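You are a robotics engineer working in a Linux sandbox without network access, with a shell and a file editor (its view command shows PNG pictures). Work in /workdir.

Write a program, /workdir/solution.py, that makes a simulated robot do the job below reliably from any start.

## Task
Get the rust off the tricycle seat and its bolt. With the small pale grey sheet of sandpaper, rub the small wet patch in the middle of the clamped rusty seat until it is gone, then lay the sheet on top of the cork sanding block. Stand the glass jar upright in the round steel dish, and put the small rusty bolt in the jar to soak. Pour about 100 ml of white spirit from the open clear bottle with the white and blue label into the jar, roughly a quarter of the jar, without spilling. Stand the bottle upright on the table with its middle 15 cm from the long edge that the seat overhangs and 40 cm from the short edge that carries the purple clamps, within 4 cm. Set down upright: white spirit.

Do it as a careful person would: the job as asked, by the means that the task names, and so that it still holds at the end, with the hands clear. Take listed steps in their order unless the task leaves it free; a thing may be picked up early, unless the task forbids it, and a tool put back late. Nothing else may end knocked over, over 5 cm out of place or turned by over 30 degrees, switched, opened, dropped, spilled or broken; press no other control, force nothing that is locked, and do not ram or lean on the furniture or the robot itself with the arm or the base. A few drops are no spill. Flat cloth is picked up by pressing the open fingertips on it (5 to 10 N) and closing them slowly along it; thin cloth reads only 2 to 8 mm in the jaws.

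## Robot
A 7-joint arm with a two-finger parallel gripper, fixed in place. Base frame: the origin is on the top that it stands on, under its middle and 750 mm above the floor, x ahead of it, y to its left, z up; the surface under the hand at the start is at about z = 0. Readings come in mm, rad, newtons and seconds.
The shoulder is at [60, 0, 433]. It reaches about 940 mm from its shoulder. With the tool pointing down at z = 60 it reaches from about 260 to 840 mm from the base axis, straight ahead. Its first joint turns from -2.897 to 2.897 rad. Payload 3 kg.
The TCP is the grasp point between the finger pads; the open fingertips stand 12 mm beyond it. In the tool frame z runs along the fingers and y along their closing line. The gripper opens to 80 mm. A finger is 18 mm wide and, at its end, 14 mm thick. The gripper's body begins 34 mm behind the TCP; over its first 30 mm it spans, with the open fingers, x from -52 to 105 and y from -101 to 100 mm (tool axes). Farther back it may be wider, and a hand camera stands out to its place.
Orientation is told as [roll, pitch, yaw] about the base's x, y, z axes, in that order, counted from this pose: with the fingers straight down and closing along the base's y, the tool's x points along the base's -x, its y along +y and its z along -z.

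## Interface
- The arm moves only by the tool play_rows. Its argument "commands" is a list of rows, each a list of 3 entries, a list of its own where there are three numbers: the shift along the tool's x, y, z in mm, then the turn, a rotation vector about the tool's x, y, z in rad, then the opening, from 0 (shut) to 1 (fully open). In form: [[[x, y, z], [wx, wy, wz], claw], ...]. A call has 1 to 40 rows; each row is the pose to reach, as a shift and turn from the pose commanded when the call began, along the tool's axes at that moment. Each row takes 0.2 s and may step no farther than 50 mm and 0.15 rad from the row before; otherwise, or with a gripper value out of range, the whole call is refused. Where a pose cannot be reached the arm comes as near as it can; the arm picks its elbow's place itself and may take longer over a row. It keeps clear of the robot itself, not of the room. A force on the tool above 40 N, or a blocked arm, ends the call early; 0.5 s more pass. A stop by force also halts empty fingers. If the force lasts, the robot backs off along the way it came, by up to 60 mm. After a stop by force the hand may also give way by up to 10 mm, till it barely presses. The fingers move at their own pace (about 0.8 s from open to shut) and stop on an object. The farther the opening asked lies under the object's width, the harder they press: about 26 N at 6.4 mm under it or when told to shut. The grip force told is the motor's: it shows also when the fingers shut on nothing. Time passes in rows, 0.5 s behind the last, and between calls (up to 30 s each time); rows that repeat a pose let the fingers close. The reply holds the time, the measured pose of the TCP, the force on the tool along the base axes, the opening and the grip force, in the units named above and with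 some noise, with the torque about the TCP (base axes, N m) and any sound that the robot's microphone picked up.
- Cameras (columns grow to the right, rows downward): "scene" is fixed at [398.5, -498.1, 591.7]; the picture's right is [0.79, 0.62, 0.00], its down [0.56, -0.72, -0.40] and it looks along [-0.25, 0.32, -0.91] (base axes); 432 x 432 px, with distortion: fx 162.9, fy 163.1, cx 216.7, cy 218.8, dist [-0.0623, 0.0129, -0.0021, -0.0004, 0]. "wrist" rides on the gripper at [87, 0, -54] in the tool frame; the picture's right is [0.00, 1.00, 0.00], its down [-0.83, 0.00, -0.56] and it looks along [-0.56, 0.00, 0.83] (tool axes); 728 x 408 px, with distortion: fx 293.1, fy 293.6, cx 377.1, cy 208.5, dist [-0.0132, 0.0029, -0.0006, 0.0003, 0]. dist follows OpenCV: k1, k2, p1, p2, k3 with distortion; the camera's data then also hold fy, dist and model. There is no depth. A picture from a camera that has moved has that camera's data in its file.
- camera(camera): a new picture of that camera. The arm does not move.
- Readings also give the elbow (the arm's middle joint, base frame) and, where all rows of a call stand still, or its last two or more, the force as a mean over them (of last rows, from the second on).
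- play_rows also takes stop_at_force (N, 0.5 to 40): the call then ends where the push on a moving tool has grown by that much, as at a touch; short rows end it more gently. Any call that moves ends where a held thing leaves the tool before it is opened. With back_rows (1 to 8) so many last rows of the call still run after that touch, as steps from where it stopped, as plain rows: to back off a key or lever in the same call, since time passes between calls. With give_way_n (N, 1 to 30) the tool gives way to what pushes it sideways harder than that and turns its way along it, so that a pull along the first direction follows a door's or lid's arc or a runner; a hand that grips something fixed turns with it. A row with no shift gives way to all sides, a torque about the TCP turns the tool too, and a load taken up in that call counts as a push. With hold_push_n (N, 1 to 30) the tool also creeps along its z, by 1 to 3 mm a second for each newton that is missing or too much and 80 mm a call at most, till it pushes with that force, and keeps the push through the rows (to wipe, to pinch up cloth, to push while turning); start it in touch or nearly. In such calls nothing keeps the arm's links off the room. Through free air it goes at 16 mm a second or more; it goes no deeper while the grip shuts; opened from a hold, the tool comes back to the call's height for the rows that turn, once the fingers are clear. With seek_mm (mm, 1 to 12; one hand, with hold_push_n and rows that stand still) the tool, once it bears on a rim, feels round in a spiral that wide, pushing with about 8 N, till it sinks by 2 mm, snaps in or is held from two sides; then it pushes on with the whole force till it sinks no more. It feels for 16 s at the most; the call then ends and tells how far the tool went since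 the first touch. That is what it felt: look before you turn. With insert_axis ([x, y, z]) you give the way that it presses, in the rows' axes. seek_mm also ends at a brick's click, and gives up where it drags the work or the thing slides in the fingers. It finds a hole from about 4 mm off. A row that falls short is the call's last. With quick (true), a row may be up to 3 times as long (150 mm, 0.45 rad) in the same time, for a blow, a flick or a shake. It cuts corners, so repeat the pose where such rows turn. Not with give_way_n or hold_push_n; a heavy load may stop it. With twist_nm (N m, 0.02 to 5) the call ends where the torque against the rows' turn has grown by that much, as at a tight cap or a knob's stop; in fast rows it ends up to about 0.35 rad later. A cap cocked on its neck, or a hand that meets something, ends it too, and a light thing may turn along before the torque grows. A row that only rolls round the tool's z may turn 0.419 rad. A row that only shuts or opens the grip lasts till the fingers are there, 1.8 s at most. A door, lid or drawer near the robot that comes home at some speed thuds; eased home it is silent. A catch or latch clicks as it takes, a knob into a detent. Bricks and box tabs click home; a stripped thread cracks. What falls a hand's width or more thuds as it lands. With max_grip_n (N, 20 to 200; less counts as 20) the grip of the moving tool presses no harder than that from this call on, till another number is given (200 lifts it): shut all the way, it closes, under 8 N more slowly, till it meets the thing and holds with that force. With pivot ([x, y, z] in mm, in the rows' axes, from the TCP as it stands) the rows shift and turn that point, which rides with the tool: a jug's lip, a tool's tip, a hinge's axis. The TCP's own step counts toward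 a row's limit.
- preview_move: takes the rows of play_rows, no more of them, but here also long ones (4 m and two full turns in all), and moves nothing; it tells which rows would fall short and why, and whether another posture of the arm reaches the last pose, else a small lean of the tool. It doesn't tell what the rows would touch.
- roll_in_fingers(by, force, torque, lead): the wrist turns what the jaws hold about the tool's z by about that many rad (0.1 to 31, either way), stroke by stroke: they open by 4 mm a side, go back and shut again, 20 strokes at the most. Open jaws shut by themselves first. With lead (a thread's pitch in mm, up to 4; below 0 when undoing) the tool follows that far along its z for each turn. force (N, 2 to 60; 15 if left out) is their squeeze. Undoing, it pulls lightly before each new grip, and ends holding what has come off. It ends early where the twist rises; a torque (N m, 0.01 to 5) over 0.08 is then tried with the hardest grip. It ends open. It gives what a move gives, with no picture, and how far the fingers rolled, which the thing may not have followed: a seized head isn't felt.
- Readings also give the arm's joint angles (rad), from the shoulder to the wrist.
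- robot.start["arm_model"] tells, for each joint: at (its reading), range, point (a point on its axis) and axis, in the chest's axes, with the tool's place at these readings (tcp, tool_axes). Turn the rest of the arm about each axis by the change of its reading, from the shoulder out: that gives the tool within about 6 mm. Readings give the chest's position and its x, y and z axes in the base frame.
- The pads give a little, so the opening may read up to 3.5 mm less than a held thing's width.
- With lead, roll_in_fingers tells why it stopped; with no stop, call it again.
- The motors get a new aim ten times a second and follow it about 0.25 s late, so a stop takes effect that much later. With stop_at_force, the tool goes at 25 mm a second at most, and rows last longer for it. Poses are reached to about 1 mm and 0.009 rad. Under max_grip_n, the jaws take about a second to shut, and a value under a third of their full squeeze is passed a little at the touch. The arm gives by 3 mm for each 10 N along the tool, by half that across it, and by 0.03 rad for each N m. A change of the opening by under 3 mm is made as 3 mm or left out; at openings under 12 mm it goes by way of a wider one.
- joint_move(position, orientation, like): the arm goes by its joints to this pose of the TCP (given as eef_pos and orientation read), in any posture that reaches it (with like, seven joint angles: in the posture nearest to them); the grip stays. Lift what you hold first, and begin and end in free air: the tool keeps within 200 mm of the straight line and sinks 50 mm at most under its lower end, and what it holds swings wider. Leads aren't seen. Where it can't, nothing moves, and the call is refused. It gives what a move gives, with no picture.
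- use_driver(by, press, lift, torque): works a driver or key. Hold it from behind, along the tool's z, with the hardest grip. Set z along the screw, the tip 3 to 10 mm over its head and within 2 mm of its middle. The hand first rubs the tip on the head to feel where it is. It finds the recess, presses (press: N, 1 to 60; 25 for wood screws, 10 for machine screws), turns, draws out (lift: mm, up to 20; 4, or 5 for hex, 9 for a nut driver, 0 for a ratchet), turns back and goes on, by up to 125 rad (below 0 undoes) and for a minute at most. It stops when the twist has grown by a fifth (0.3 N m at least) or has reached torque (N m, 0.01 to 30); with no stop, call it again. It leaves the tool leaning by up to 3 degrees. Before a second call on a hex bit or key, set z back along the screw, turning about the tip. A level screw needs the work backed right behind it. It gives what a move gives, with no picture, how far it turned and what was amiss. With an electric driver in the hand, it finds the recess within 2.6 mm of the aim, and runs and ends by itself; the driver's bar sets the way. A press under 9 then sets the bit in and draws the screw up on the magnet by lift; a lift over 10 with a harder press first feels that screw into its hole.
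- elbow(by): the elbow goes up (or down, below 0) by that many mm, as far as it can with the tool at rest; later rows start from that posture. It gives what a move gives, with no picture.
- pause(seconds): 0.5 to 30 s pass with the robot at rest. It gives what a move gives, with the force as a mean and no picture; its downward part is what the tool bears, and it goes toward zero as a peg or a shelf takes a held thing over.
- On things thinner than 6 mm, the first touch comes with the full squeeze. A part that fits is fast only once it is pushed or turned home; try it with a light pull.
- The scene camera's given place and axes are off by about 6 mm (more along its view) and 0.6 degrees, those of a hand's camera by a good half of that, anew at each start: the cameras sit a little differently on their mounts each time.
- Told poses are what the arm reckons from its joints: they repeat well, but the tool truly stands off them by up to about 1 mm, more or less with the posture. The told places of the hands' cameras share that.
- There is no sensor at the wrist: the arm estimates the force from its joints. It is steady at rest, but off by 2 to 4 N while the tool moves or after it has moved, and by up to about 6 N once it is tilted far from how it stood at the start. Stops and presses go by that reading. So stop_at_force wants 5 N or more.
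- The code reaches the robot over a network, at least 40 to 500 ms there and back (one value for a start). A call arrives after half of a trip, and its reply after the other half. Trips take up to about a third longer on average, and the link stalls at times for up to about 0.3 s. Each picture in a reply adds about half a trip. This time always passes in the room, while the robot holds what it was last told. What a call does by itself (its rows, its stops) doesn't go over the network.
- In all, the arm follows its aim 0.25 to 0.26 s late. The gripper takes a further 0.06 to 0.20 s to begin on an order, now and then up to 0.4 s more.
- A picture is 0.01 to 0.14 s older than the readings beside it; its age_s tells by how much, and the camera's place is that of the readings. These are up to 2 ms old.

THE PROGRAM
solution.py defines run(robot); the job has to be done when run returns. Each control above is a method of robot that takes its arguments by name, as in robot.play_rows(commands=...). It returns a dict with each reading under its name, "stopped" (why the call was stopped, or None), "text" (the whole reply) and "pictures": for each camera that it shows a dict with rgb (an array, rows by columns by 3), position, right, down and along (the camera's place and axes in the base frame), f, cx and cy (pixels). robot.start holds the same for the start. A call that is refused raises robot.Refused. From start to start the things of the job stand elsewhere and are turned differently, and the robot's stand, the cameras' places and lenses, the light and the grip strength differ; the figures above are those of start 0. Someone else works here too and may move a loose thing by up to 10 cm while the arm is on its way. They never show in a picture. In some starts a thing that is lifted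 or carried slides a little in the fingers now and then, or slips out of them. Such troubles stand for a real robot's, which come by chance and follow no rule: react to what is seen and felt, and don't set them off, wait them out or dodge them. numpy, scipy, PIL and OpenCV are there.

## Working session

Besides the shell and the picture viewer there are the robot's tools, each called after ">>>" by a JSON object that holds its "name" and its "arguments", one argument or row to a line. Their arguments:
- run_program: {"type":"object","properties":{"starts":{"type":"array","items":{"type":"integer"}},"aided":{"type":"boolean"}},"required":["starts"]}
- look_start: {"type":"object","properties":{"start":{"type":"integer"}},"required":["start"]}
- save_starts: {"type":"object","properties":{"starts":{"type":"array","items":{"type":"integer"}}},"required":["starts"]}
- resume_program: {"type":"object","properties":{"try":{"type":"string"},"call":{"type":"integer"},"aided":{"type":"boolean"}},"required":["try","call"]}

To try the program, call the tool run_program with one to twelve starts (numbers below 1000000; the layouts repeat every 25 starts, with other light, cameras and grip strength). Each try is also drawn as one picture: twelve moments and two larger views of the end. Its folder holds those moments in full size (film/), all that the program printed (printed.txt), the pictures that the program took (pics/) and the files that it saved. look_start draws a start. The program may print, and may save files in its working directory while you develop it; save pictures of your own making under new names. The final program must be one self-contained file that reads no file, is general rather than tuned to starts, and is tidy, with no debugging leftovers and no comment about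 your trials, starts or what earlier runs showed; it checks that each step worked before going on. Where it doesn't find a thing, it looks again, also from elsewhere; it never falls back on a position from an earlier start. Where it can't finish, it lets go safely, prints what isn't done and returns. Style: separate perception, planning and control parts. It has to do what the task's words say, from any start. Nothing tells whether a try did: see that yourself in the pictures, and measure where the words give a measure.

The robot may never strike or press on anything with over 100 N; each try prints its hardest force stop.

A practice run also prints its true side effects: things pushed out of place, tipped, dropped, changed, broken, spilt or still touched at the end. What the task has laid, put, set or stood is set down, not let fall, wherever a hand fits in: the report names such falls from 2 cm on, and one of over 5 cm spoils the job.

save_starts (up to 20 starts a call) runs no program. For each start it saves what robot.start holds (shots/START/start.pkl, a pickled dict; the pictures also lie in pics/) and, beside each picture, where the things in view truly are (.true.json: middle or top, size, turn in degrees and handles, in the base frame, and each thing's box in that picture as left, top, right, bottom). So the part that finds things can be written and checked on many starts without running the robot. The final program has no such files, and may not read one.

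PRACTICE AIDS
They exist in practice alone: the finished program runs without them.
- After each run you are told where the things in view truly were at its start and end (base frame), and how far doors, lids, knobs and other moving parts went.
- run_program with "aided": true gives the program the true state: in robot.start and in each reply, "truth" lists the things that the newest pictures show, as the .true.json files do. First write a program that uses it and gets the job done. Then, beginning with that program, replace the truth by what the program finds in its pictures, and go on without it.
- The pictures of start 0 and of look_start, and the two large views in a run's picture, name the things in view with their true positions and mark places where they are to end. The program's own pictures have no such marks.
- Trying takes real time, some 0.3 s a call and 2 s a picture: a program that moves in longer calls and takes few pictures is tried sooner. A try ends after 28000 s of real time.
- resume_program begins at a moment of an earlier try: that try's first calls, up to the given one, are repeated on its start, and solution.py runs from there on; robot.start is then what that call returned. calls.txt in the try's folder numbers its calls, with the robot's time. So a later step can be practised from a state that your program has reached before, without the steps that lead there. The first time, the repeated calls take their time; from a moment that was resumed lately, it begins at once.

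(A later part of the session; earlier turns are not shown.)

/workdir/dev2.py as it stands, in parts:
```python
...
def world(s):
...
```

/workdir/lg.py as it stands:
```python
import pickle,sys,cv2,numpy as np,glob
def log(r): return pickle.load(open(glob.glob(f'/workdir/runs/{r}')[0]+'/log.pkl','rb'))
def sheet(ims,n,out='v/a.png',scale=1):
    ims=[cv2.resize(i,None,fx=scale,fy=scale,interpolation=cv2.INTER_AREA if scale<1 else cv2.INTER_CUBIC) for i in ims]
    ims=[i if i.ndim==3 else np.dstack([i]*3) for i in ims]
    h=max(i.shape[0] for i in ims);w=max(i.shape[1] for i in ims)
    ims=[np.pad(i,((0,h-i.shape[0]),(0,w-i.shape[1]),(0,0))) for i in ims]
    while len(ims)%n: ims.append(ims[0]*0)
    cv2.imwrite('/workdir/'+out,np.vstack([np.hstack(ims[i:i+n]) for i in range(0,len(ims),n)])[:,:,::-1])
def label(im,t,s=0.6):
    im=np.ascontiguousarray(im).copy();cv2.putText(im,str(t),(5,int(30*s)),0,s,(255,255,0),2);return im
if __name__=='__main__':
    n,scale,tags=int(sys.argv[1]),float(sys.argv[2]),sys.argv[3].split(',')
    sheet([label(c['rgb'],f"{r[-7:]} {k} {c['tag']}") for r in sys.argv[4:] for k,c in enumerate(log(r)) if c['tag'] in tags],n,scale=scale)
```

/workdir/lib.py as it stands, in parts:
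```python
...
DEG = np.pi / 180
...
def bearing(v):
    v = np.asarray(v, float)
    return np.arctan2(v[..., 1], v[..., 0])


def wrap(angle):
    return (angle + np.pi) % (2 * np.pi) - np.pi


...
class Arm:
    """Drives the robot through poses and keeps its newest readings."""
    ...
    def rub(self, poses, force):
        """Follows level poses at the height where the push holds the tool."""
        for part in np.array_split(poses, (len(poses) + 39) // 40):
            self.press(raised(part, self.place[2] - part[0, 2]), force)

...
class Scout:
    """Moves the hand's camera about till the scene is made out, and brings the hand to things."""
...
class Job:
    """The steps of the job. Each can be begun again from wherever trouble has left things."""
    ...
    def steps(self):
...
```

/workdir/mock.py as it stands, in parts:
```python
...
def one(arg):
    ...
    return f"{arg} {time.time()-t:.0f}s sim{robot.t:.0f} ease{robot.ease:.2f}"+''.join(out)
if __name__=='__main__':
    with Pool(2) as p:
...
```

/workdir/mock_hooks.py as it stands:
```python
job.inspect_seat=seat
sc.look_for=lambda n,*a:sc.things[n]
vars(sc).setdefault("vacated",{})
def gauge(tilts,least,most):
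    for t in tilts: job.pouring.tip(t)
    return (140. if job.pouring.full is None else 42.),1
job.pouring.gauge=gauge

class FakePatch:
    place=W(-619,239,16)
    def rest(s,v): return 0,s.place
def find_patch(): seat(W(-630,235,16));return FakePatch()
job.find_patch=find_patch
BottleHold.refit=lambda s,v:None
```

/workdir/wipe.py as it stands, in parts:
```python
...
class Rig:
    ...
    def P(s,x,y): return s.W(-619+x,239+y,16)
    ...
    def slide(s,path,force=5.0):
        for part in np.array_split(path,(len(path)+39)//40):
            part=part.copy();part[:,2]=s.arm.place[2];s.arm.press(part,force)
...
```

>>> {"name": "run_program", "arguments": {
  "starts": [501,511,513,514,516]
}}

```text
start 501: the program ran to its end; ended at 511 s after 180 calls; force stops 0; side effects: none; picture: runs/073_start501/film.png
truly, at the start (base frame, mm): sandpaper middle [460.0, -78.0, 1.0], its own corners [[466.0, -32.0, 0.0], [421.0, -103.0, 0.0], [454.0, -123.0, 0.0], [498.0, -52.0, 0.0]], 100% lying open; sanding block middle [542.0, -146.0, 15.0], turned 105.0 degrees; glass jar middle [370.0, 145.0, 50.0], turned -171.0 degrees; steel parts dish middle [249.0, -40.0, 21.0], turned -48.0 degrees; rusty bolt middle [429.0, -195.0, 15.0], turned -118.0 degrees; white spirit bottle middle [478.0, -260.0, 122.0], turned 165.0 degrees; lamp head middle [300.0, -429.0, 218.0], turned to 0.0 degrees (shut -30.0, open 30.0); cordless drill middle [150.0, -316.0, 146.0], turned -135.0 degrees; lamp button middle [313.0, -417.0, 145.0], slid to -0.0 (shut 0.0, open 4.0); work lamp middle [295.0, -433.0, 142.0], turned 43.0 degrees; battery pack middle [170.0, -297.0, 28.0], turned -135.0 degrees; grey primer can cap middle [271.0, -561.0, 186.0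], turned -125.0 degrees
truly, at the end (base frame, mm): sandpaper middle [537.0, -150.0, 34.0], its own corners [[563.0, -183.0, 33.0], [545.0, -108.0, 35.0], [509.0, -119.0, 34.0], [526.0, -191.0, 33.0]], 100% lying open; sanding block middle [542.0, -146.0, 15.0], turned 104.0 degrees; glass jar middle [262.0, -37.0, 64.0], turned 165.0 degrees; steel parts dish middle [249.0, -40.0, 21.0], turned -48.0 degrees; white spirit bottle middle [462.0, -245.0, 122.0], turned 105.0 degrees; work table top [149.0, -389.0, 0.0], turned -135.0 degrees; lamp head middle [300.0, -429.0, 218.0], turned to 0.0 degrees (shut -30.0, open 30.0); lamp button middle [313.0, -417.0, 145.0], slid to -0.0 (shut 0.0, open 4.0); work lamp middle [295.0, -433.0, 142.0], turned 43.0 degrees; tricycle seat middle [738.0, -102.0, 8.0], turned -135.0 degrees; cordless drill gear slider middle [157.0, -310.0, 238.0], slid to 0.0 (shut 0.0, open 14.0); cordless drill reversing slider middle [166.0, -305.0, 158.0], slid to 0.0 (shut 0.0, open 6.0); cordless drill middle [150.0, -316.0, 146.0], turned -135.0 degrees; battery pack middle [295.0, -433.0, 28.0], turned 43.0 degrees; grey primer can cap middle [271.0, -561.0, 186.0], turned -125.0 degrees; side bar clamp middle [716.0, 55.0, -112.0], turned -122.0 degrees
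truly, parts that move: lamp head turns from -30 (shut) to 30 (open) degrees: 0 at the start, 0 to 0 on the way, 0 at the end; lamp button slides from 0 (shut) to 4 (open) mm: -0 at the start, -0 to -0 on the way, -0 at the end; cordless drill gear slider slides from 0 (shut) to 14 (open) mm: 0 at the start, 0 to 0 on the way, 0 at the end; cordless drill reversing slider slides from 0 (shut) to 6 (open) mm: 0 at the start, 0 to 0 on the way, 0 at the end; cordless drill wire brush turns from 0 (shut) to 360 (open) degrees: 0 at the start, 0 to 0 on the way, 0 at the end; side clamp release lever turns from 0 (shut) to 12 (open) degrees: -0 at the start, -0 to -0 on the way, -0 at the end; corner clamp release lever turns from 0 (shut) to 12 (open) degrees: -0 at the start, -0 to -0 on the way, -0 at the end; side clamp jaw slides from 0 (shut) to 195 (open) mm: 45.6 at the start, 45.6 to 45.6 on the way, 45.6 at the end
The job is done.

start 511: the program ran to its end; ended at 634 s after 200 calls; force stops 0; side effects: none; picture: runs/073_start511/film.png
truly, at the start (base frame, mm): sandpaper middle [424.0, -113.0, 1.0], its own corners [[430.0, -67.0, 0.0], [386.0, -139.0, 0.0], [418.0, -159.0, 0.0], [463.0, -87.0, 0.0]], 100% lying open; sanding block middle [546.0, -245.0, 15.0], turned 41.0 degrees; glass jar middle [418.0, 38.0, 50.0], turned -127.0 degrees; steel parts dish middle [231.0, -98.0, 21.0], turned -49.0 degrees; white spirit bottle middle [393.0, -414.0, 122.0], turned -136.0 degrees
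truly, at the end (base frame, mm): sandpaper middle [542.0, -252.0, 34.0], its own corners [[558.0, -214.0, 33.0], [501.0, -260.0, 30.0], [526.0, -289.0, 30.0], [582.0, -243.0, 33.0]], 97% lying open; sanding block middle [545.0, -245.0, 15.0], turned 41.0 degrees; glass jar middle [231.0, -96.0, 64.0], turned -144.0 degrees; steel parts dish middle [231.0, -98.0, 21.0], turned -49.0 degrees; white spirit bottle middle [425.0, -283.0, 122.0], turned 157.0 degrees; work table top [113.0, -424.0, 0.0], turned -135.0 degrees; lamp head middle [264.0, -464.0, 218.0], turned to 0.0 degrees (shut -30.0, open 30.0); lamp button middle [278.0, -452.0, 145.0], slid to -0.0 (shut 0.0, open 4.0); work lamp middle [260.0, -469.0, 142.0], turned 43.0 degrees; tricycle seat middle [703.0, -137.0, 8.0], turned -135.0 degrees; cordless drill gear slider middle [122.0, -345.0, 238.0], slid to 0.0 (shut 0.0, open 14.0); cordless drill reversing slider middle [130.0, -341.0, 158.0], slid to 0.0 (shut 0.0, open 6.0); cordless drill middle [115.0, -352.0, 146.0], turned -135.0 degrees; battery pack middle [260.0, -469.0, 28.0], turned 43.0 degrees; grey primer can cap middle [236.0, -596.0, 186.0], turned -125.0 degrees
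truly, parts that move: lamp head turns from -30 (shut) to 30 (open) degrees: 0 at the start, 0 to 0 on the way, 0 at the end; cordless drill gear slider slides from 0 (shut) to 14 (open) mm: 0 at the start, 0 to 0 on the way, 0 at the end; cordless drill wire brush turns from 0 (shut) to 360 (open) degrees: 0 at the start, 0 to 0 on the way, 0 at the end; side clamp release lever turns from 0 (shut) to 12 (open) degrees: -0 at the start, -0 to -0 on the way, -0 at the end; corner clamp release lever turns from 0 (shut) to 12 (open) degrees: -0 at the start, -0 to -0 on the way, -0 at the end; side clamp jaw slides from 0 (shut) to 195 (open) mm: 45.6 at the start, 45.6 to 45.6 on the way, 45.6 at the end; corner clamp jaw slides from 0 (shut) to 195 (open) mm: 45.6 at the start, 45.6 to 45.6 on the way, 45.6 at the end; side clamp trigger turns from 0 (shut) to 17 (open) degrees: -0 at the start, -0 to -0 on the way, -0 at the end
The job is done.

start 513: the program ran to its end; ended at 566 s after 180 calls; force stops 0; side effects: none; picture: runs/073_start513/film.png
truly, at the start (base frame, mm): sandpaper middle [460.0, -78.0, 1.0], its own corners [[466.0, -32.0, 0.0], [421.0, -103.0, 0.0], [454.0, -123.0, 0.0], [498.0, -52.0, 0.0]], 100% lying open; sanding block middle [602.0, -249.0, 15.0], turned -41.0 degrees; glass jar middle [444.0, 168.0, 50.0], turned -22.0 degrees; steel parts dish middle [268.0, 73.0, 21.0], turned 49.0 degrees; rusty bolt middle [407.0, 60.0, 15.0], turned -103.0 degrees; white spirit bottle middle [499.0, -361.0, 122.0], turned 122.0 degrees; work table top [149.0, -389.0, 0.0], turned -135.0 degrees
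truly, at the end (base frame, mm): sandpaper middle [590.0, -236.0, 34.0], its own corners [[626.0, -243.0, 30.0], [579.0, -201.0, 30.0], [554.0, -229.0, 30.0], [601.0, -271.0, 30.0]], 84% lying open; sanding block middle [598.0, -246.0, 15.0], turned -41.0 degrees; glass jar middle [257.0, 87.0, 64.0], turned 57.0 degrees; steel parts dish middle [268.0, 73.0, 21.0], turned 49.0 degrees; white spirit bottle middle [465.0, -246.0, 122.0], turned 67.0 degrees; work table top [149.0, -389.0, 0.0], turned -135.0 degrees; lamp head middle [300.0, -429.0, 218.0], turned to 0.0 degrees (shut -30.0, open 30.0); lamp button middle [313.0, -417.0, 145.0], slid to -0.0 (shut 0.0, open 4.0); work lamp middle [295.0, -433.0, 142.0], turned 43.0 degrees; tricycle seat middle [738.0, -102.0, 8.0], turned -135.0 degrees; cordless drill gear slider middle [157.0, -310.0, 238.0], slid to 0.0 (shut 0.0, open 14.0); cordless drill reversing slider middle [166.0, -305.0, 158.0], slid to 0.0 (shut 0.0, open 6.0); cordless drill middle [150.0, -316.0, 146.0], turned -135.0 degrees; battery pack middle [295.0, -433.0, 28.0], turned 43.0 degrees; side bar clamp middle [716.0, 55.0, -112.0], turned -122.0 degrees; grey primer can cap middle [271.0, -561.0, 186.0], turned -125.0 degrees
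truly, parts that move: lamp head turns from -30 (shut) to 30 (open) degrees: 0 at the start, 0 to 0 on the way, 0 at the end; cordless drill gear slider slides from 0 (shut) to 14 (open) mm: 0 at the start, 0 to 0 on the way, 0 at the end; lamp button slides from 0 (shut) to 4 (open) mm: -0 at the start, -0 to -0 on the way, -0 at the end; cordless drill reversing slider slides from 0 (shut) to 6 (open) mm: 0 at the start, 0 to 0 on the way, 0 at the end; side clamp release lever turns from 0 (shut) to 12 (open) degrees: -0 at the start, -0 to -0 on the way, -0 at the end; side clamp jaw slides from 0 (shut) to 195 (open) mm: 45.6 at the start, 45.6 to 45.6 on the way, 45.6 at the end; corner clamp jaw slides from 0 (shut) to 195 (open) mm: 45.6 at the start, 45.6 to 45.6 on the way, 45.6 at the end; corner clamp release lever turns from 0 (shut) to 12 (open) degrees: -0 at the start, -0 to -0 on the way, -0 at the end
The job is done.

start 514: the program ran to its end; ended at 555 s after 197 calls; force stops 0; side effects: none; picture: runs/073_start514/film.png
truly, at the start (base frame, mm): sandpaper middle [389.0, -148.0, 1.0], its own corners [[395.0, -103.0, 0.0], [351.0, -174.0, 0.0], [383.0, -194.0, 0.0], [427.0, -123.0, 0.0]], 100% lying open; sanding block middle [541.0, -295.0, 15.0], turned 130.0 degrees; glass jar middle [281.0, 180.0, 50.0], turned 5.0 degrees; steel parts dish middle [165.0, -169.0, 21.0], turned -144.0 degrees; rusty bolt middle [351.0, -110.0, 15.0], turned -145.0 degrees; white spirit bottle middle [339.0, -313.0, 122.0], turned 126.0 degrees; lamp head middle [229.0, -500.0, 218.0], turned to 0.0 degrees (shut -30.0, open 30.0); grey primer can cap middle [200.0, -631.0, 186.0], turned -125.0 degrees; work lamp middle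 [224.0, -504.0, 142.0], turned 43.0 degrees; grey primer spray can middle [200.0, -631.0, 90.0], turned -125.0 degrees; battery pack middle [224.0, -504.0, 28.0], turned 43.0 degrees
truly, at the end (base frame, mm): sandpaper middle [532.0, -290.0, 35.0], its own corners [[493.0, -273.0, 33.0], [542.0, -330.0, 34.0], [571.0, -306.0, 34.0], [523.0, -249.0, 34.0]], 100% lying open; sanding block middle [540.0, -293.0, 15.0], turned 130.0 degrees; glass jar middle [175.0, -182.0, 64.0], turned -69.0 degrees; steel parts dish middle [165.0, -169.0, 21.0], turned -144.0 degrees; white spirit bottle middle [394.0, -317.0, 122.0], turned 120.0 degrees; work table top [78.0, -460.0, 0.0], turned -135.0 degrees; lamp head middle [229.0, -500.0, 218.0], turned to 0.0 degrees (shut -30.0, open 30.0); lamp button middle [242.0, -487.0, 145.0], slid to -0.0 (shut 0.0, open 4.0); work lamp middle [224.0, -504.0, 142.0], turned 43.0 degrees; tricycle seat middle [668.0, -173.0, 8.0], turned -135.0 degrees; cordless drill gear slider middle [86.0, -380.0, 238.0], slid to 0.0 (shut 0.0, open 14.0); cordless drill reversing slider middle [95.0, -376.0, 158.0], slid to 0.0 (shut 0.0, open 6.0); cordless drill middle [80.0, -387.0, 146.0], turned -135.0 degrees; battery pack middle [224.0, -504.0, 28.0], turned 43.0 degrees; grey primer can cap middle [200.0, -631.0, 186.0], turned -125.0 degrees
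truly, parts that move: lamp head turns from -30 (shut) to 30 (open) degrees: 0 at the start, 0 to 0 on the way, 0 at the end; cordless drill gear slider slides from 0 (shut) to 14 (open) mm: 0 at the start, 0 to 0 on the way, 0 at the end; cordless drill reversing slider slides from 0 (shut) to 6 (open) mm: 0 at the start, 0 to 0 on the way, 0 at the end; cordless drill trigger slides from 0 (shut) to 9 (open) mm: -0 at the start, -0 to -0 on the way, -0 at the end; cordless drill wire brush turns from 0 (shut) to 360 (open) degrees: 0 at the start, 0 to 0 on the way, 0 at the end; lamp button slides from 0 (shut) to 4 (open) mm: -0 at the start, -0 to -0 on the way, -0 at the end; side clamp release lever turns from 0 (shut) to 12 (open) degrees: -0 at the start, -0 to -0 on the way, -0 at the end; corner clamp release lever turns from 0 (shut) to 12 (open) degrees: -0 at the start, -0 to -0 on the way, -0 at the end
The job is done.

start 516: the program ran to its end; ended at 527 s after 191 calls; force stops 0; side effects: none; picture: runs/073_start516/film.png
truly, at the start (base frame, mm): sandpaper middle [380.0, 270.0, 1.0], its own corners [[352.0, 307.0, 0.0], [371.0, 225.0, 0.0], [408.0, 233.0, 0.0], [389.0, 315.0, 0.0]], 100% lying open; sanding block middle [583.0, 276.0, 15.0], turned 58.0 degrees; glass jar middle [193.0, 482.0, 50.0], turned -130.0 degrees; steel parts dish middle [190.0, 283.0, 21.0], turned -166.0 degrees; rusty bolt middle [438.0, 314.0, 15.0], turned 91.0 degrees; white spirit bottle middle [579.0, 112.0, 122.0], turned -113.0 degrees; lamp head middle [515.0, -91.0, 218.0], turned to 0.0 degrees (shut -30.0, open 30.0); cordless drill middle [330.0, -118.0, 146.0], turned -90.0 degrees; lamp button middle [516.0, -74.0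, 145.0], slid to -0.0 (shut 0.0, open 4.0); work lamp middle [515.0, -98.0, 142.0], turned 88.0 degrees
truly, at the end (base frame, mm): sandpaper middle [587.0, 278.0, 35.0], its own corners [[592.0, 321.0, 36.0], [551.0, 255.0, 37.0], [584.0, 236.0, 36.0], [624.0, 299.0, 36.0]], 100% lying open; sanding block middle [584.0, 276.0, 15.0], turned 58.0 degrees; glass jar middle [191.0, 281.0, 64.0], turned 151.0 degrees; steel parts dish middle [190.0, 283.0, 21.0], turned -166.0 degrees; white spirit bottle middle [498.0, 156.0, 122.0], turned 179.0 degrees; work table top [380.0, -170.0, 0.0], turned -90.0 degrees; lamp head middle [515.0, -91.0, 218.0], turned to 0.0 degrees (shut -30.0, open 30.0); lamp button middle [516.0, -74.0, 145.0], slid to -0.0 (shut 0.0, open 4.0); work lamp middle [515.0, -98.0, 142.0], turned 88.0 degrees; tricycle seat middle [594.0, 450.0, 8.0], turned -90.0 degrees; cordless drill gear slider middle [330.0, -108.0, 238.0], slid to 0.0 (shut 0.0, open 14.0); cordless drill reversing slider middle [333.0, -99.0, 158.0], slid to 0.0 (shut 0.0, open 6.0); cordless drill middle [330.0, -118.0, 146.0], turned -90.0 degrees; battery pack middle [515.0, -98.0, 28.0], turned 88.0 degrees; grey primer can cap middle [588.0, -205.0, 186.0], turned -80.0 degrees; battery pack middle [330.0, -90.0, 28.0], turned -90.0 degrees
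truly, parts that move: lamp head turns from -30 (shut) to 30 (open) degrees: 0 at the start, 0 to 0 on the way, 0 at the end; lamp button slides from 0 (shut) to 4 (open) mm: -0 at the start, -0 to -0 on the way, -0 at the end; cordless drill gear slider slides from 0 (shut) to 14 (open) mm: 0 at the start, 0 to 0 on the way, 0 at the end; cordless drill reversing slider slides from 0 (shut) to 6 (open) mm: 0 at the start, 0 to 0 on the way, 0 at the end; cordless drill wire brush turns from 0 (shut) to 360 (open) degrees: 0 at the start, 0 to 0 on the way, 0 at the end; side clamp release lever turns from 0 (shut) to 12 (open) degrees: -0 at the start, -0 to -0 on the way, -0 at the end; corner clamp release lever turns from 0 (shut) to 12 (open) degrees: -0 at the start, -0 to -0 on the way, -0 at the end; side clamp jaw slides from 0 (shut) to 195 (open) mm: 45.6 at the start, 45.6 to 45.6 on the way, 45.6 at the end
The job is done.
```

```bash
cd /workdir; export OMP_NUM_THREADS=1 OPENBLAS_NUM_THREADS=1; python ver.py 073
```

```text
501 goal [ 460. -248.] 130.0(1.0) -> 32.5(1.1) poured 97.5 rounds 2
511 goal [ 424. -283.] 142.5(1.0) -> 37.5(1.1) poured 105.0 rounds 3
513 goal [ 460. -248.] 137.5(0.9) -> 40.0(0.9) poured 97.5 rounds 2
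514 goal [ 389. -318.] 140.0(1.1) -> 37.5(1.1) poured 102.5 rounds 3
516 goal [500. 150.] 145.0(1.0) -> 40.0(1.1) poured 105.0 rounds 3
```

View /workdir/v/a.png

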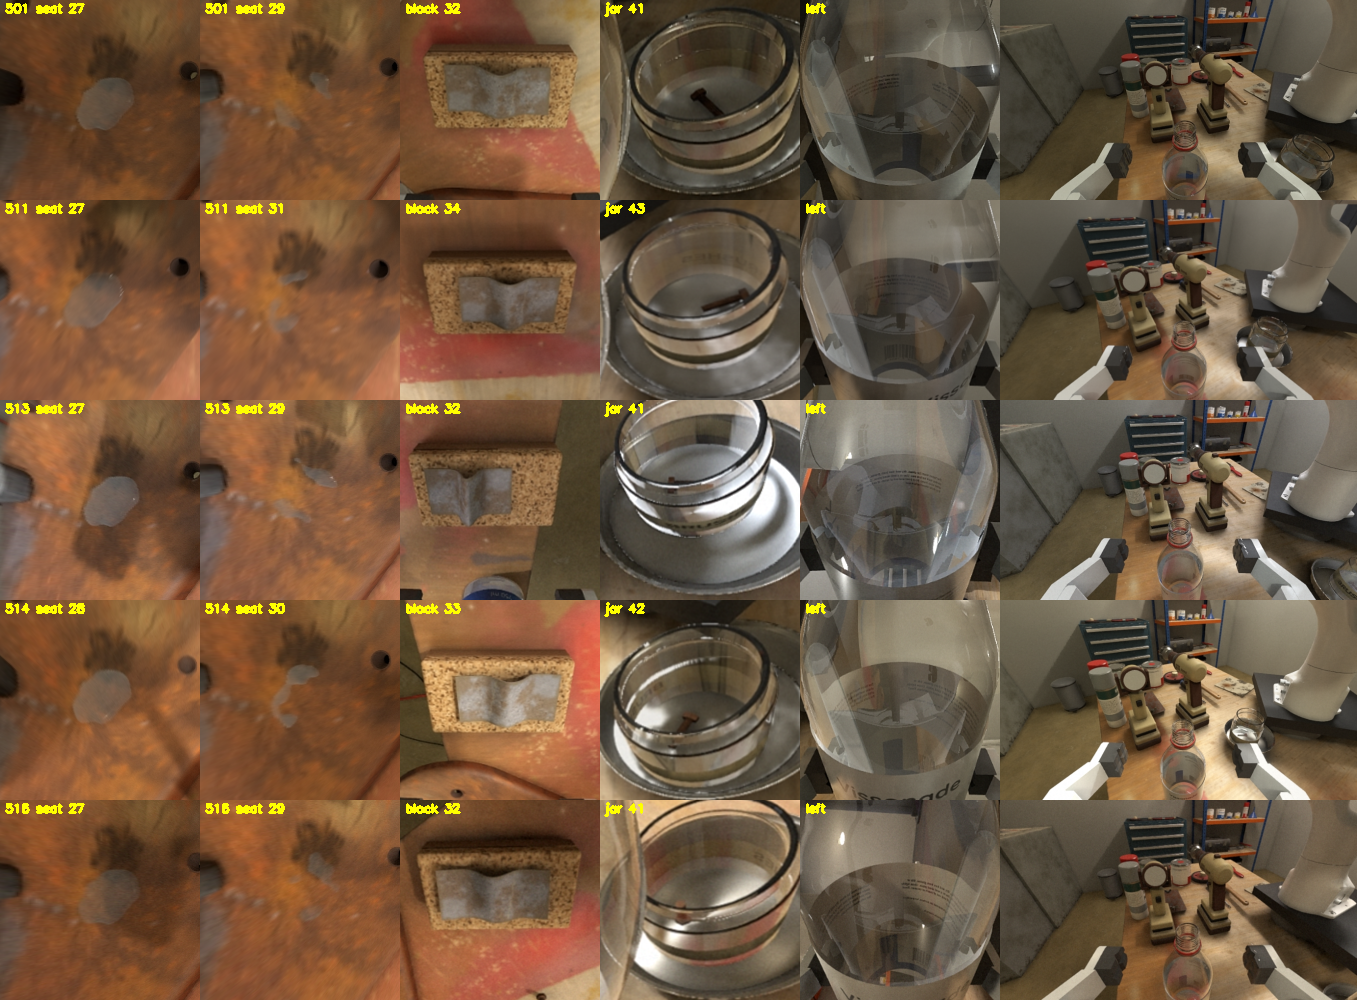

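```bash
cd /workdir; cat > mock3.py <<'E'
import mock,sys,lib
from mock import *
st=Job.steps.fget;Job.steps=property(lambda s:st(s)[:2])
LOG=[];rub=Arm.rub;slide=Job.slide_sheet;app=Scout.approach
def ap(s,name,ways):
    r=app(s,name,ways);s.last=r[1];return r
Scout.approach=ap
def sli(s):
    slide(s);_,_,a,b,_=s.scout.last;sh=s.scene.things['sheet'];s.scene.things['sheet']=replace(sh,place=sh.place+(b-a)[:3],yaw=sh.yaw+(b-a)[3])
Job.slide_sheet=sli
def r(s,P,f): LOG.append(bearing(P[-1,:2]-P[0,:2]));rub(s,P,f)
Arm.rub=r
def two(a): LOG.clear();one(a);return f"{a}: stroke dir {wrap(LOG[0]-world(int(a))[1])/DEG:.0f}"
if __name__=='__main__':
    with Pool(2) as p: print(*p.map(two,sys.argv[1:]),sep='\n')
E
export OMP_NUM_THREADS=1 OPENBLAS_NUM_THREADS=1; python mock3.py 1 11 13 14 16 3 8 10 17 23 5 7 9 6; cat wipe.py | head -50
```

```text
1: stroke dir -25
11: stroke dir 32
13: stroke dir -25
14: stroke dir 28
16: stroke dir -21
3: stroke dir -12
8: stroke dir -21
10: stroke dir -25
17: stroke dir 24
23: stroke dir 28
5: stroke dir -32
7: stroke dir -21
9: stroke dir -28
6: stroke dir -21
"""wipe experiment rig on layout 18"""
from devrun import *
import devrun
class Rig:
    def __init__(s,robot,folder='032_start18'):
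        s.job=job=make(robot);st=pickle.load(open(f'/workdir/runs/{folder}/before_rub_patch.pkl','rb'));vars(job.scene).update(st['scene']);job.scene.mount=np.zeros(6)
        s.arm,s.scout=job.arm,job.scout;s.W,s.yaw,th,fx=world(S);job.scout.find=lambda n,p:job.scene.things[n];job.patch=s.P(0,0)
        job.scene.things['sheet']=replace(job.scene.things['sheet'],place=s.W(-440,0,0));s.lookpose=None
    def P(s,x,y): return s.W(-619+x,239+y,16)
    def inspect_seat(s,els=(22,)):
        s.scout.look_from(s.P(0,0),165,els);return s.scout.view()
    def over(s,hold,spot,yaw=None):
        st=hold.wipe(spot,s.scout.obstacles('seat'));k=np.arange(0,36,3)
        if yaw is not None: k=k[np.abs(np.sin(st.routes[k,0,3]-s.yaw-yaw))<0.27]
        st=replace(st,routes=st.routes[k][:,:2],costs=0.0);return s.scout.go([[st]])[1][1]
    def land(s,down,force=5.0,dwell=2.0):
        s.arm.move(raised(down,25),step=20);s.arm.touch(down,8);s.arm.press([s.arm.pose]*max(int(dwell*5),1),force)
    def slide(s,path,force=5.0):
        for part in np.array_split(path,(len(path)+39)//40):
            part=part.copy();part[:,2]=s.arm.place[2];s.arm.press(part,force)
    def line(s,a,b,speed): return np.linspace(a,b,int(np.linalg.norm((b-a)[:3])/speed*5)+2)[1:]
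    def d(s,ang,r=1.0): return heading(s.yaw+ang*DEG)*r
    def lift(s): s.arm.move(raised(s.arm.pose,60),step=15)
    def sheet(s,hold): return s.job.pick([hold],lambda h:[])
def guarded(f):
    def run(robot):
        try: f(robot)
        except Exception: note(traceback.format_exc());raise
    return run
def wet_map(r,view):
    o=Overhead([view],Grid(r.P(0,0),60,1.0));look=blur(o.fused(SEAT_TOP+1,wet_look)[0],1.2);rad=np.linalg.norm(o.grid.xy-r.P(0,0)[:2],axis=2)
    look=look-np.median(look[(rad>28)&(rad<40)])
    if not hasattr(r,'level'): r.level=np.median(look[rad<10])
    cells=ndimage.binary_opening((look>0.55*r.level)&(rad<32),np.ones((3,3)));lab,n=ndimage.label(cells)
    if not n: return 0,r.P(0,0)
    big=lab==1+np.bincount(lab.ravel())[1:].argmax();note('area',cells.sum(),'big',big.sum());return cells.sum(),at_height(o.grid.xy[big].mean(0),16)
```

>>> {"name": "run_program", "arguments": {
  "starts": [518,519,520,522,524]
}}

```text
start 518: the program ran to its end; ended at 546 s after 178 calls; force stops 0; side effects: none; picture: runs/074_start518/film.png
truly, at the start (base frame, mm): sandpaper middle [380.0, 270.0, 1.0], its own corners [[352.0, 307.0, 0.0], [371.0, 225.0, 0.0], [408.0, 233.0, 0.0], [389.0, 315.0, 0.0]], 100% lying open; sanding block middle [608.0, 259.0, 15.0], turned -113.0 degrees; glass jar middle [267.0, 430.0, 50.0], turned 8.0 degrees; steel parts dish middle [187.0, 169.0, 21.0], turned 94.0 degrees; white spirit bottle middle [533.0, 110.0, 122.0], turned -97.0 degrees; tricycle seat middle [594.0, 450.0, 8.0], turned -90.0 degrees; side bar clamp middle [467.0, 545.0, -112.0], turned -77.0 degrees; side clamp release lever middle [458.0, 583.0, -40.0], turned to -0.0 degrees (shut 0.0, open 12.0)
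truly, at the end (base frame, mm): sandpaper middle [609.0, 258.0, 34.0], its own corners [[607.0, 300.0, 34.0], [576.0, 231.0, 35.0], [610.0, 215.0, 35.0], [642.0, 286.0, 35.0]], 100% lying open; sanding block middle [608.0, 258.0, 15.0], turned -113.0 degrees; glass jar middle [202.0, 168.0, 64.0], turned -118.0 degrees; steel parts dish middle [187.0, 169.0, 21.0], turned 94.0 degrees; white spirit bottle middle [503.0, 153.0, 122.0], turned -142.0 degrees; work table top [380.0, -170.0, 0.0], turned -90.0 degrees; lamp head middle [515.0, -91.0, 218.0], turned to 0.0 degrees (shut -30.0, open 30.0); lamp button middle [516.0, -74.0, 145.0], slid to -0.0 (shut 0.0, open 4.0); work lamp middle [515.0, -98.0, 142.0], turned 88.0 degrees; tricycle seat middle [594.0, 450.0, 8.0], turned -90.0 degrees; cordless drill gear slider middle [330.0, -108.0, 238.0], slid to 0.0 (shut 0.0, open 14.0); cordless drill reversing slider middle [333.0, -99.0, 158.0], slid to 0.0 (shut 0.0, open 6.0); cordless drill middle [330.0, -118.0, 146.0], turned -90.0 degrees; battery pack middle [515.0, -98.0, 28.0], turned 88.0 degrees; grey primer can cap middle [588.0, -205.0, 186.0], turned -80.0 degrees; side bar clamp middle [467.0, 545.0, -112.0], turned -77.0 degrees
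truly, parts that move: side clamp release lever turns from 0 (shut) to 12 (open) degrees: -0 at the start, -0 to -0 on the way, -0 at the end; lamp head turns from -30 (shut) to 30 (open) degrees: 0 at the start, 0 to 0 on the way, 0 at the end; cordless drill gear slider slides from 0 (shut) to 14 (open) mm: 0 at the start, 0 to 0 on the way, 0 at the end; lamp button slides from 0 (shut) to 4 (open) mm: -0 at the start, -0 to -0 on the way, -0 at the end; cordless drill reversing slider slides from 0 (shut) to 6 (open) mm: 0 at the start, 0 to 0 on the way, 0 at the end; cordless drill wire brush turns from 0 (shut) to 360 (open) degrees: 0 at the start, 0 to 0 on the way, 0 at the end; corner clamp release lever turns from 0 (shut) to 12 (open) degrees: -0 at the start, -0 to -0 on the way, -0 at the end; side clamp jaw slides from 0 (shut) to 195 (open) mm: 45.6 at the start, 45.6 to 45.6 on the way, 45.6 at the end
The job is done.

start 519: the program ran to its end; ended at 534 s after 189 calls; force stops 0; side effects: none; picture: runs/074_start519/film.png
truly, at the start (base frame, mm): sandpaper middle [380.0, 270.0, 1.0], its own corners [[352.0, 307.0, 0.0], [371.0, 225.0, 0.0], [408.0, 233.0, 0.0], [389.0, 315.0, 0.0]], 100% lying open; sanding block middle [501.0, 259.0, 15.0], turned -169.0 degrees; glass jar middle [106.0, 300.0, 50.0], turned -169.0 degrees; steel parts dish middle [312.0, 103.0, 21.0], turned 39.0 degrees; rusty bolt middle [183.0, 300.0, 15.0], turned -121.0 degrees; white spirit bottle middle [510.0, 73.0, 122.0], turned -161.0 degrees; work table top [380.0, -170.0, 0.0], turned -90.0 degrees
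truly, at the end (base frame, mm): glass jar middle [309.0, 101.0, 64.0], turned 171.0 degrees; steel parts dish middle [312.0, 103.0, 21.0], turned 39.0 degrees; white spirit bottle middle [500.0, 152.0, 122.0], turned -161.0 degrees; work table top [380.0, -170.0, 0.0], turned -90.0 degrees; lamp head middle [515.0, -91.0, 218.0], turned to 0.0 degrees (shut -30.0, open 30.0); lamp button middle [516.0, -74.0, 145.0], slid to -0.0 (shut 0.0, open 4.0); work lamp middle [515.0, -98.0, 142.0], turned 88.0 degrees; tricycle seat middle [594.0, 450.0, 8.0], turned -90.0 degrees; cordless drill gear slider middle [330.0, -108.0, 238.0], slid to 0.0 (shut 0.0, open 14.0); cordless drill reversing slider middle [333.0, -99.0, 158.0], slid to 0.0 (shut 0.0, open 6.0); cordless drill middle [330.0, -118.0, 146.0], turned -90.0 degrees; battery pack middle [515.0, -98.0, 28.0], turned 88.0 degrees; grey primer can cap middle [588.0, -205.0, 186.0], turned -80.0 degrees; battery pack middle [330.0, -90.0, 28.0], turned -90.0 degrees
truly, parts that move: lamp head turns from -30 (shut) to 30 (open) degrees: 0 at the start, 0 to 0 on the way, 0 at the end; cordless drill gear slider slides from 0 (shut) to 14 (open) mm: 0 at the start, 0 to 0 on the way, 0 at the end; lamp button slides from 0 (shut) to 4 (open) mm: -0 at the start, -0 to -0 on the way, -0 at the end; cordless drill reversing slider slides from 0 (shut) to 6 (open) mm: 0 at the start, 0 to 0 on the way, 0 at the end; cordless drill wire brush turns from 0 (shut) to 360 (open) degrees: 0 at the start, 0 to 0 on the way, 0 at the end; side clamp release lever turns from 0 (shut) to 12 (open) degrees: -0 at the start, -0 to -0 on the way, -0 at the end; corner clamp release lever turns from 0 (shut) to 12 (open) degrees: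 -0 at the start, -0 to -0 on the way, -0 at the end; side clamp jaw slides from 0 (shut) to 195 (open) mm: 45.6 at the start, 45.6 to 45.6 on the way, 45.6 at the end
The job is done.

start 520: the program ran to its end; ended at 524 s after 177 calls; force stops 0; side effects: none; picture: runs/074_start520/film.png
truly, at the start (base frame, mm): sandpaper middle [389.0, -148.0, 1.0], its own corners [[395.0, -103.0, 0.0], [351.0, -174.0, 0.0], [383.0, -194.0, 0.0], [427.0, -123.0, 0.0]], 100% lying open; sanding block middle [448.0, -238.0, 15.0], turned -38.0 degrees; glass jar middle [377.0, 155.0, 50.0], turned -37.0 degrees; steel parts dish middle [190.0, -139.0, 21.0], turned -155.0 degrees; rusty bolt middle [332.0, -37.0, 15.0], turned -141.0 degrees; white spirit bottle middle [413.0, -437.0, 122.0], turned 37.0 degrees; work table top [78.0, -460.0, 0.0], turned -135.0 degrees; lamp head middle [229.0, -500.0, 218.0], turned to 0.0 degrees (shut -30.0, open 30.0); cordless drill gear slider middle [86.0, -380.0, 238.0], slid to 0.0 (shut 0.0, open 14.0); tricycle seat middle [667.0, -173.0, 8.0], turned -135.0 degrees; cordless drill middle [80.0, -387.0, 146.0], turned -135.0 degrees
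truly, at the end (base frame, mm): sanding block middle [448.0, -237.0, 15.0], turned -38.0 degrees; glass jar middle [202.0, -145.0, 64.0], turned -43.0 degrees; steel parts dish middle [190.0, -139.0, 21.0], turned -155.0 degrees; white spirit bottle middle [393.0, -317.0, 122.0], turned 2.0 degrees; work table top [78.0, -460.0, 0.0], turned -135.0 degrees; lamp head middle [229.0, -500.0, 218.0], turned to 0.0 degrees (shut -30.0, open 30.0); lamp button middle [242.0, -487.0, 145.0], slid to -0.0 (shut 0.0, open 4.0); work lamp middle [224.0, -504.0, 142.0], turned 43.0 degrees; tricycle seat middle [667.0, -173.0, 8.0], turned -135.0 degrees; cordless drill gear slider middle [86.0, -380.0, 238.0], slid to 0.0 (shut 0.0, open 14.0); cordless drill reversing slider middle [95.0, -376.0, 158.0], slid to 0.0 (shut 0.0, open 6.0); cordless drill middle [80.0, -387.0, 146.0], turned -135.0 degrees; battery pack middle [224.0, -504.0, 28.0], turned 43.0 degrees; grey primer can cap middle [200.0, -631.0, 186.0], turned -125.0 degrees
truly, parts that move: lamp head turns from -30 (shut) to 30 (open) degrees: 0 at the start, 0 to 0 on the way, 0 at the end; cordless drill gear slider slides from 0 (shut) to 14 (open) mm: 0 at the start, 0 to 0 on the way, 0 at the end; lamp button slides from 0 (shut) to 4 (open) mm: -0 at the start, -0 to -0 on the way, -0 at the end; cordless drill wire brush turns from 0 (shut) to 360 (open) degrees: 0 at the start, 0 to 0 on the way, 0 at the end; side clamp release lever turns from 0 (shut) to 12 (open) degrees: -0 at the start, -0 to -0 on the way, -0 at the end; corner clamp release lever turns from 0 (shut) to 12 (open) degrees: -0 at the start, -0 to -0 on the way, -0 at the end; side clamp jaw slides from 0 (shut) to 195 (open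) mm: 45.6 at the start, 45.6 to 45.6 on the way, 45.6 at the end; corner clamp jaw slides from 0 (shut) to 195 (open) mm: 45.6 at the start, 45.6 to 45.6 on the way, 45.6 at the end
The job is done.

start 522: the program ran to its end; ended at 526 s after 187 calls; force stops 0; side effects: none; picture: runs/074_start522/film.png
truly, at the start (base frame, mm): sandpaper middle [380.0, 270.0, 1.0], its own corners [[352.0, 307.0, 0.0], [371.0, 225.0, 0.0], [408.0, 233.0, 0.0], [389.0, 315.0, 0.0]], 100% lying open; sanding block middle [598.0, 291.0, 15.0], turned 20.0 degrees; glass jar middle [134.0, 421.0, 50.0], turned -6.0 degrees; steel parts dish middle [197.0, 250.0, 21.0], turned -2.0 degrees; white spirit bottle middle [591.0, 72.0, 122.0], turned 29.0 degrees; work table top [380.0, -170.0, 0.0], turned -90.0 degrees; lamp head middle [515.0, -91.0, 218.0], turned to 0.0 degrees (shut -30.0, open 30.0); lamp button middle [516.0, -74.0, 145.0], slid to -0.0 (shut 0.0, open 4.0); cordless drill middle [330.0, -118.0, 146.0], turned -90.0 degrees; work lamp middle [515.0, -98.0, 142.0], turned 88.0 degrees; grey primer can cap middle [588.0, -205.0, 186.0], turned -80.0 degrees; battery pack middle [515.0, -98.0, 28.0], turned 88.0 degrees; battery pack middle [330.0, -90.0, 28.0], turned -90.0 degrees; cordless drill wire brush middle [330.0, -263.0, 202.0], turned to 0.0 degrees (shut 0.0, open 360.0)
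truly, at the end (base frame, mm): sanding block middle [596.0, 290.0, 15.0], turned 20.0 degrees; glass jar middle [193.0, 264.0, 64.0], turned -6.0 degrees; steel parts dish middle [197.0, 250.0, 21.0], turned -2.0 degrees; white spirit bottle middle [500.0, 154.0, 122.0], turned -15.0 degrees; work table top [380.0, -170.0, 0.0], turned -90.0 degrees; lamp head middle [515.0, -91.0, 218.0], turned to 0.0 degrees (shut -30.0, open 30.0); lamp button middle [516.0, -74.0, 145.0], slid to -0.0 (shut 0.0, open 4.0); work lamp middle [515.0, -98.0, 142.0], turned 88.0 degrees; tricycle seat middle [594.0, 450.0, 8.0], turned -90.0 degrees; cordless drill gear slider middle [330.0, -108.0, 238.0], slid to 0.0 (shut 0.0, open 14.0); cordless drill reversing slider middle [333.0, -99.0, 158.0], slid to 0.0 (shut 0.0, open 6.0); cordless drill middle [330.0, -118.0, 146.0], turned -90.0 degrees; battery pack middle [515.0, -98.0, 28.0], turned 88.0 degrees; battery pack middle [330.0, -90.0, 28.0], turned -90.0 degrees; side bar clamp middle [467.0, 545.0, -112.0], turned -77.0 degrees
truly, parts that move: lamp head turns from -30 (shut) to 30 (open) degrees: 0 at the start, 0 to 0 on the way, 0 at the end; lamp button slides from 0 (shut) to 4 (open) mm: -0 at the start, -0 to -0 on the way, -0 at the end; cordless drill wire brush turns from 0 (shut) to 360 (open) degrees: 0 at the start, 0 to 0 on the way, 0 at the end; cordless drill gear slider slides from 0 (shut) to 14 (open) mm: 0 at the start, 0 to 0 on the way, 0 at the end; cordless drill reversing slider slides from 0 (shut) to 6 (open) mm: 0 at the start, 0 to 0 on the way, 0 at the end; side clamp release lever turns from 0 (shut) to 12 (open) degrees: -0 at the start, -0 to -0 on the way, -0 at the end; corner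 clamp release lever turns from 0 (shut) to 12 (open) degrees: -0 at the start, -0 to -0 on the way, -0 at the end; side clamp jaw slides from 0 (shut) to 195 (open) mm: 45.6 at the start, 45.6 to 45.6 on the way, 45.6 at the end
Trouble: the hand met something on its way to the jar
The job is done.

start 524: the program ran to its end; ended at 554 s after 180 calls; force stops 0; side effects: none; picture: runs/074_start524/film.png
truly, at the start (base frame, mm): sandpaper middle [220.0, -380.0, 1.0], its own corners [[257.0, -352.0, 0.0], [175.0, -371.0, 0.0], [183.0, -408.0, 0.0], [265.0, -389.0, 0.0]], 100% lying open; sanding block middle [204.0, -504.0, 15.0], turned 96.0 degrees; glass jar middle [450.0, -92.0, 50.0], turned -132.0 degrees; steel parts dish middle [50.0, -349.0, 21.0], turned 175.0 degrees; white spirit bottle middle [58.0, -534.0, 122.0], turned -82.0 degrees; work table top [-220.0, -380.0, 0.0], turned 180.0 degrees; lamp head middle [-142.0, -515.0, 218.0], turned to 0.0 degrees (shut -30.0, open 30.0); cordless drill gear slider middle [-158.0, -330.0, 238.0], slid to 0.0 (shut 0.0, open 14.0); tricycle seat middle [400.0, -594.0, 8.0], turned 180.0 degrees
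truly, at the end (base frame, mm): sandpaper middle [214.0, -512.0, 35.0], its own corners [[236.0, -547.0, 36.0], [232.0, -475.0, 36.0], [194.0, -475.0, 36.0], [199.0, -553.0, 36.0]], 100% lying open; sanding block middle [204.0, -505.0, 15.0], turned 96.0 degrees; glass jar middle [53.0, -369.0, 64.0], turned -150.0 degrees; steel parts dish middle [50.0, -349.0, 21.0], turned 175.0 degrees; white spirit bottle middle [104.0, -503.0, 122.0], turned -70.0 degrees; work table top [-220.0, -380.0, 0.0], turned 180.0 degrees; lamp head middle [-142.0, -515.0, 218.0], turned to 0.0 degrees (shut -30.0, open 30.0); lamp button middle [-124.0, -516.0, 145.0], slid to -0.0 (shut 0.0, open 4.0); tricycle seat middle [400.0, -594.0, 8.0], turned 180.0 degrees; work lamp middle [-148.0, -515.0, 142.0], turned -2.0 degrees; cordless drill gear slider middle [-158.0, -330.0, 238.0], slid to 0.0 (shut 0.0, open 14.0); cordless drill reversing slider middle [-149.0, -333.0, 158.0], slid to 0.0 (shut 0.0, open 6.0); cordless drill middle [-168.0, -330.0, 146.0], turned 180.0 degrees; battery pack middle [-148.0, -515.0, 28.0], turned -2.0 degrees; side bar clamp middle [495.0, -467.0, -112.0], turned -167.0 degrees; battery pack middle [-140.0, -330.0, 28.0], turned 180.0 degrees
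truly, parts that move: lamp head turns from -30 (shut) to 30 (open) degrees: 0 at the start, 0 to 0 on the way, 0 at the end; cordless drill gear slider slides from 0 (shut) to 14 (open) mm: 0 at the start, 0 to 0 on the way, 0 at the end; lamp button slides from 0 (shut) to 4 (open) mm: -0 at the start, -0 to -0 on the way, -0 at the end; cordless drill wire brush turns from 0 (shut) to 360 (open) degrees: 0 at the start, 0 to 0 on the way, 0 at the end; side clamp release lever turns from 0 (shut) to 12 (open) degrees: -0 at the start, -0 to -0 on the way, -0 at the end; corner clamp release lever turns from 0 (shut) to 12 (open) degrees: -0 at the start, -0 to -0 on the way, -0 at the end; side clamp jaw slides from 0 (shut) to 195 (open) mm: 45.6 at the start, 45.6 to 45.6 on the way, 45.6 at the end; corner clamp jaw slides from 0 (shut) to 195 (open) mm: 45.6 at the start, 45.6 to 45.6 on the way, 45.6 at the end
The job is done.
```

```bash
cd /workdir; export OMP_NUM_THREADS=1 OPENBLAS_NUM_THREADS=1; python ver.py 074
```

```text
518 goal [500. 150.] 140.0(1.1) -> 45.0(1.2) poured 95.0 rounds 2
519 goal [500. 150.] 142.5(1.2) -> 42.5(1.3) poured 100.0 rounds 3
520 goal [ 389. -318.] 132.5(1.2) -> 40.0(1.2) poured 92.5 rounds 2
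522 goal [500. 150.] 137.5(1.0) -> 42.5(1.1) poured 95.0 rounds 2
524 goal [ 100. -500.] 137.5(1.0) -> 42.5(0.9) poured 95.0 rounds 2
```

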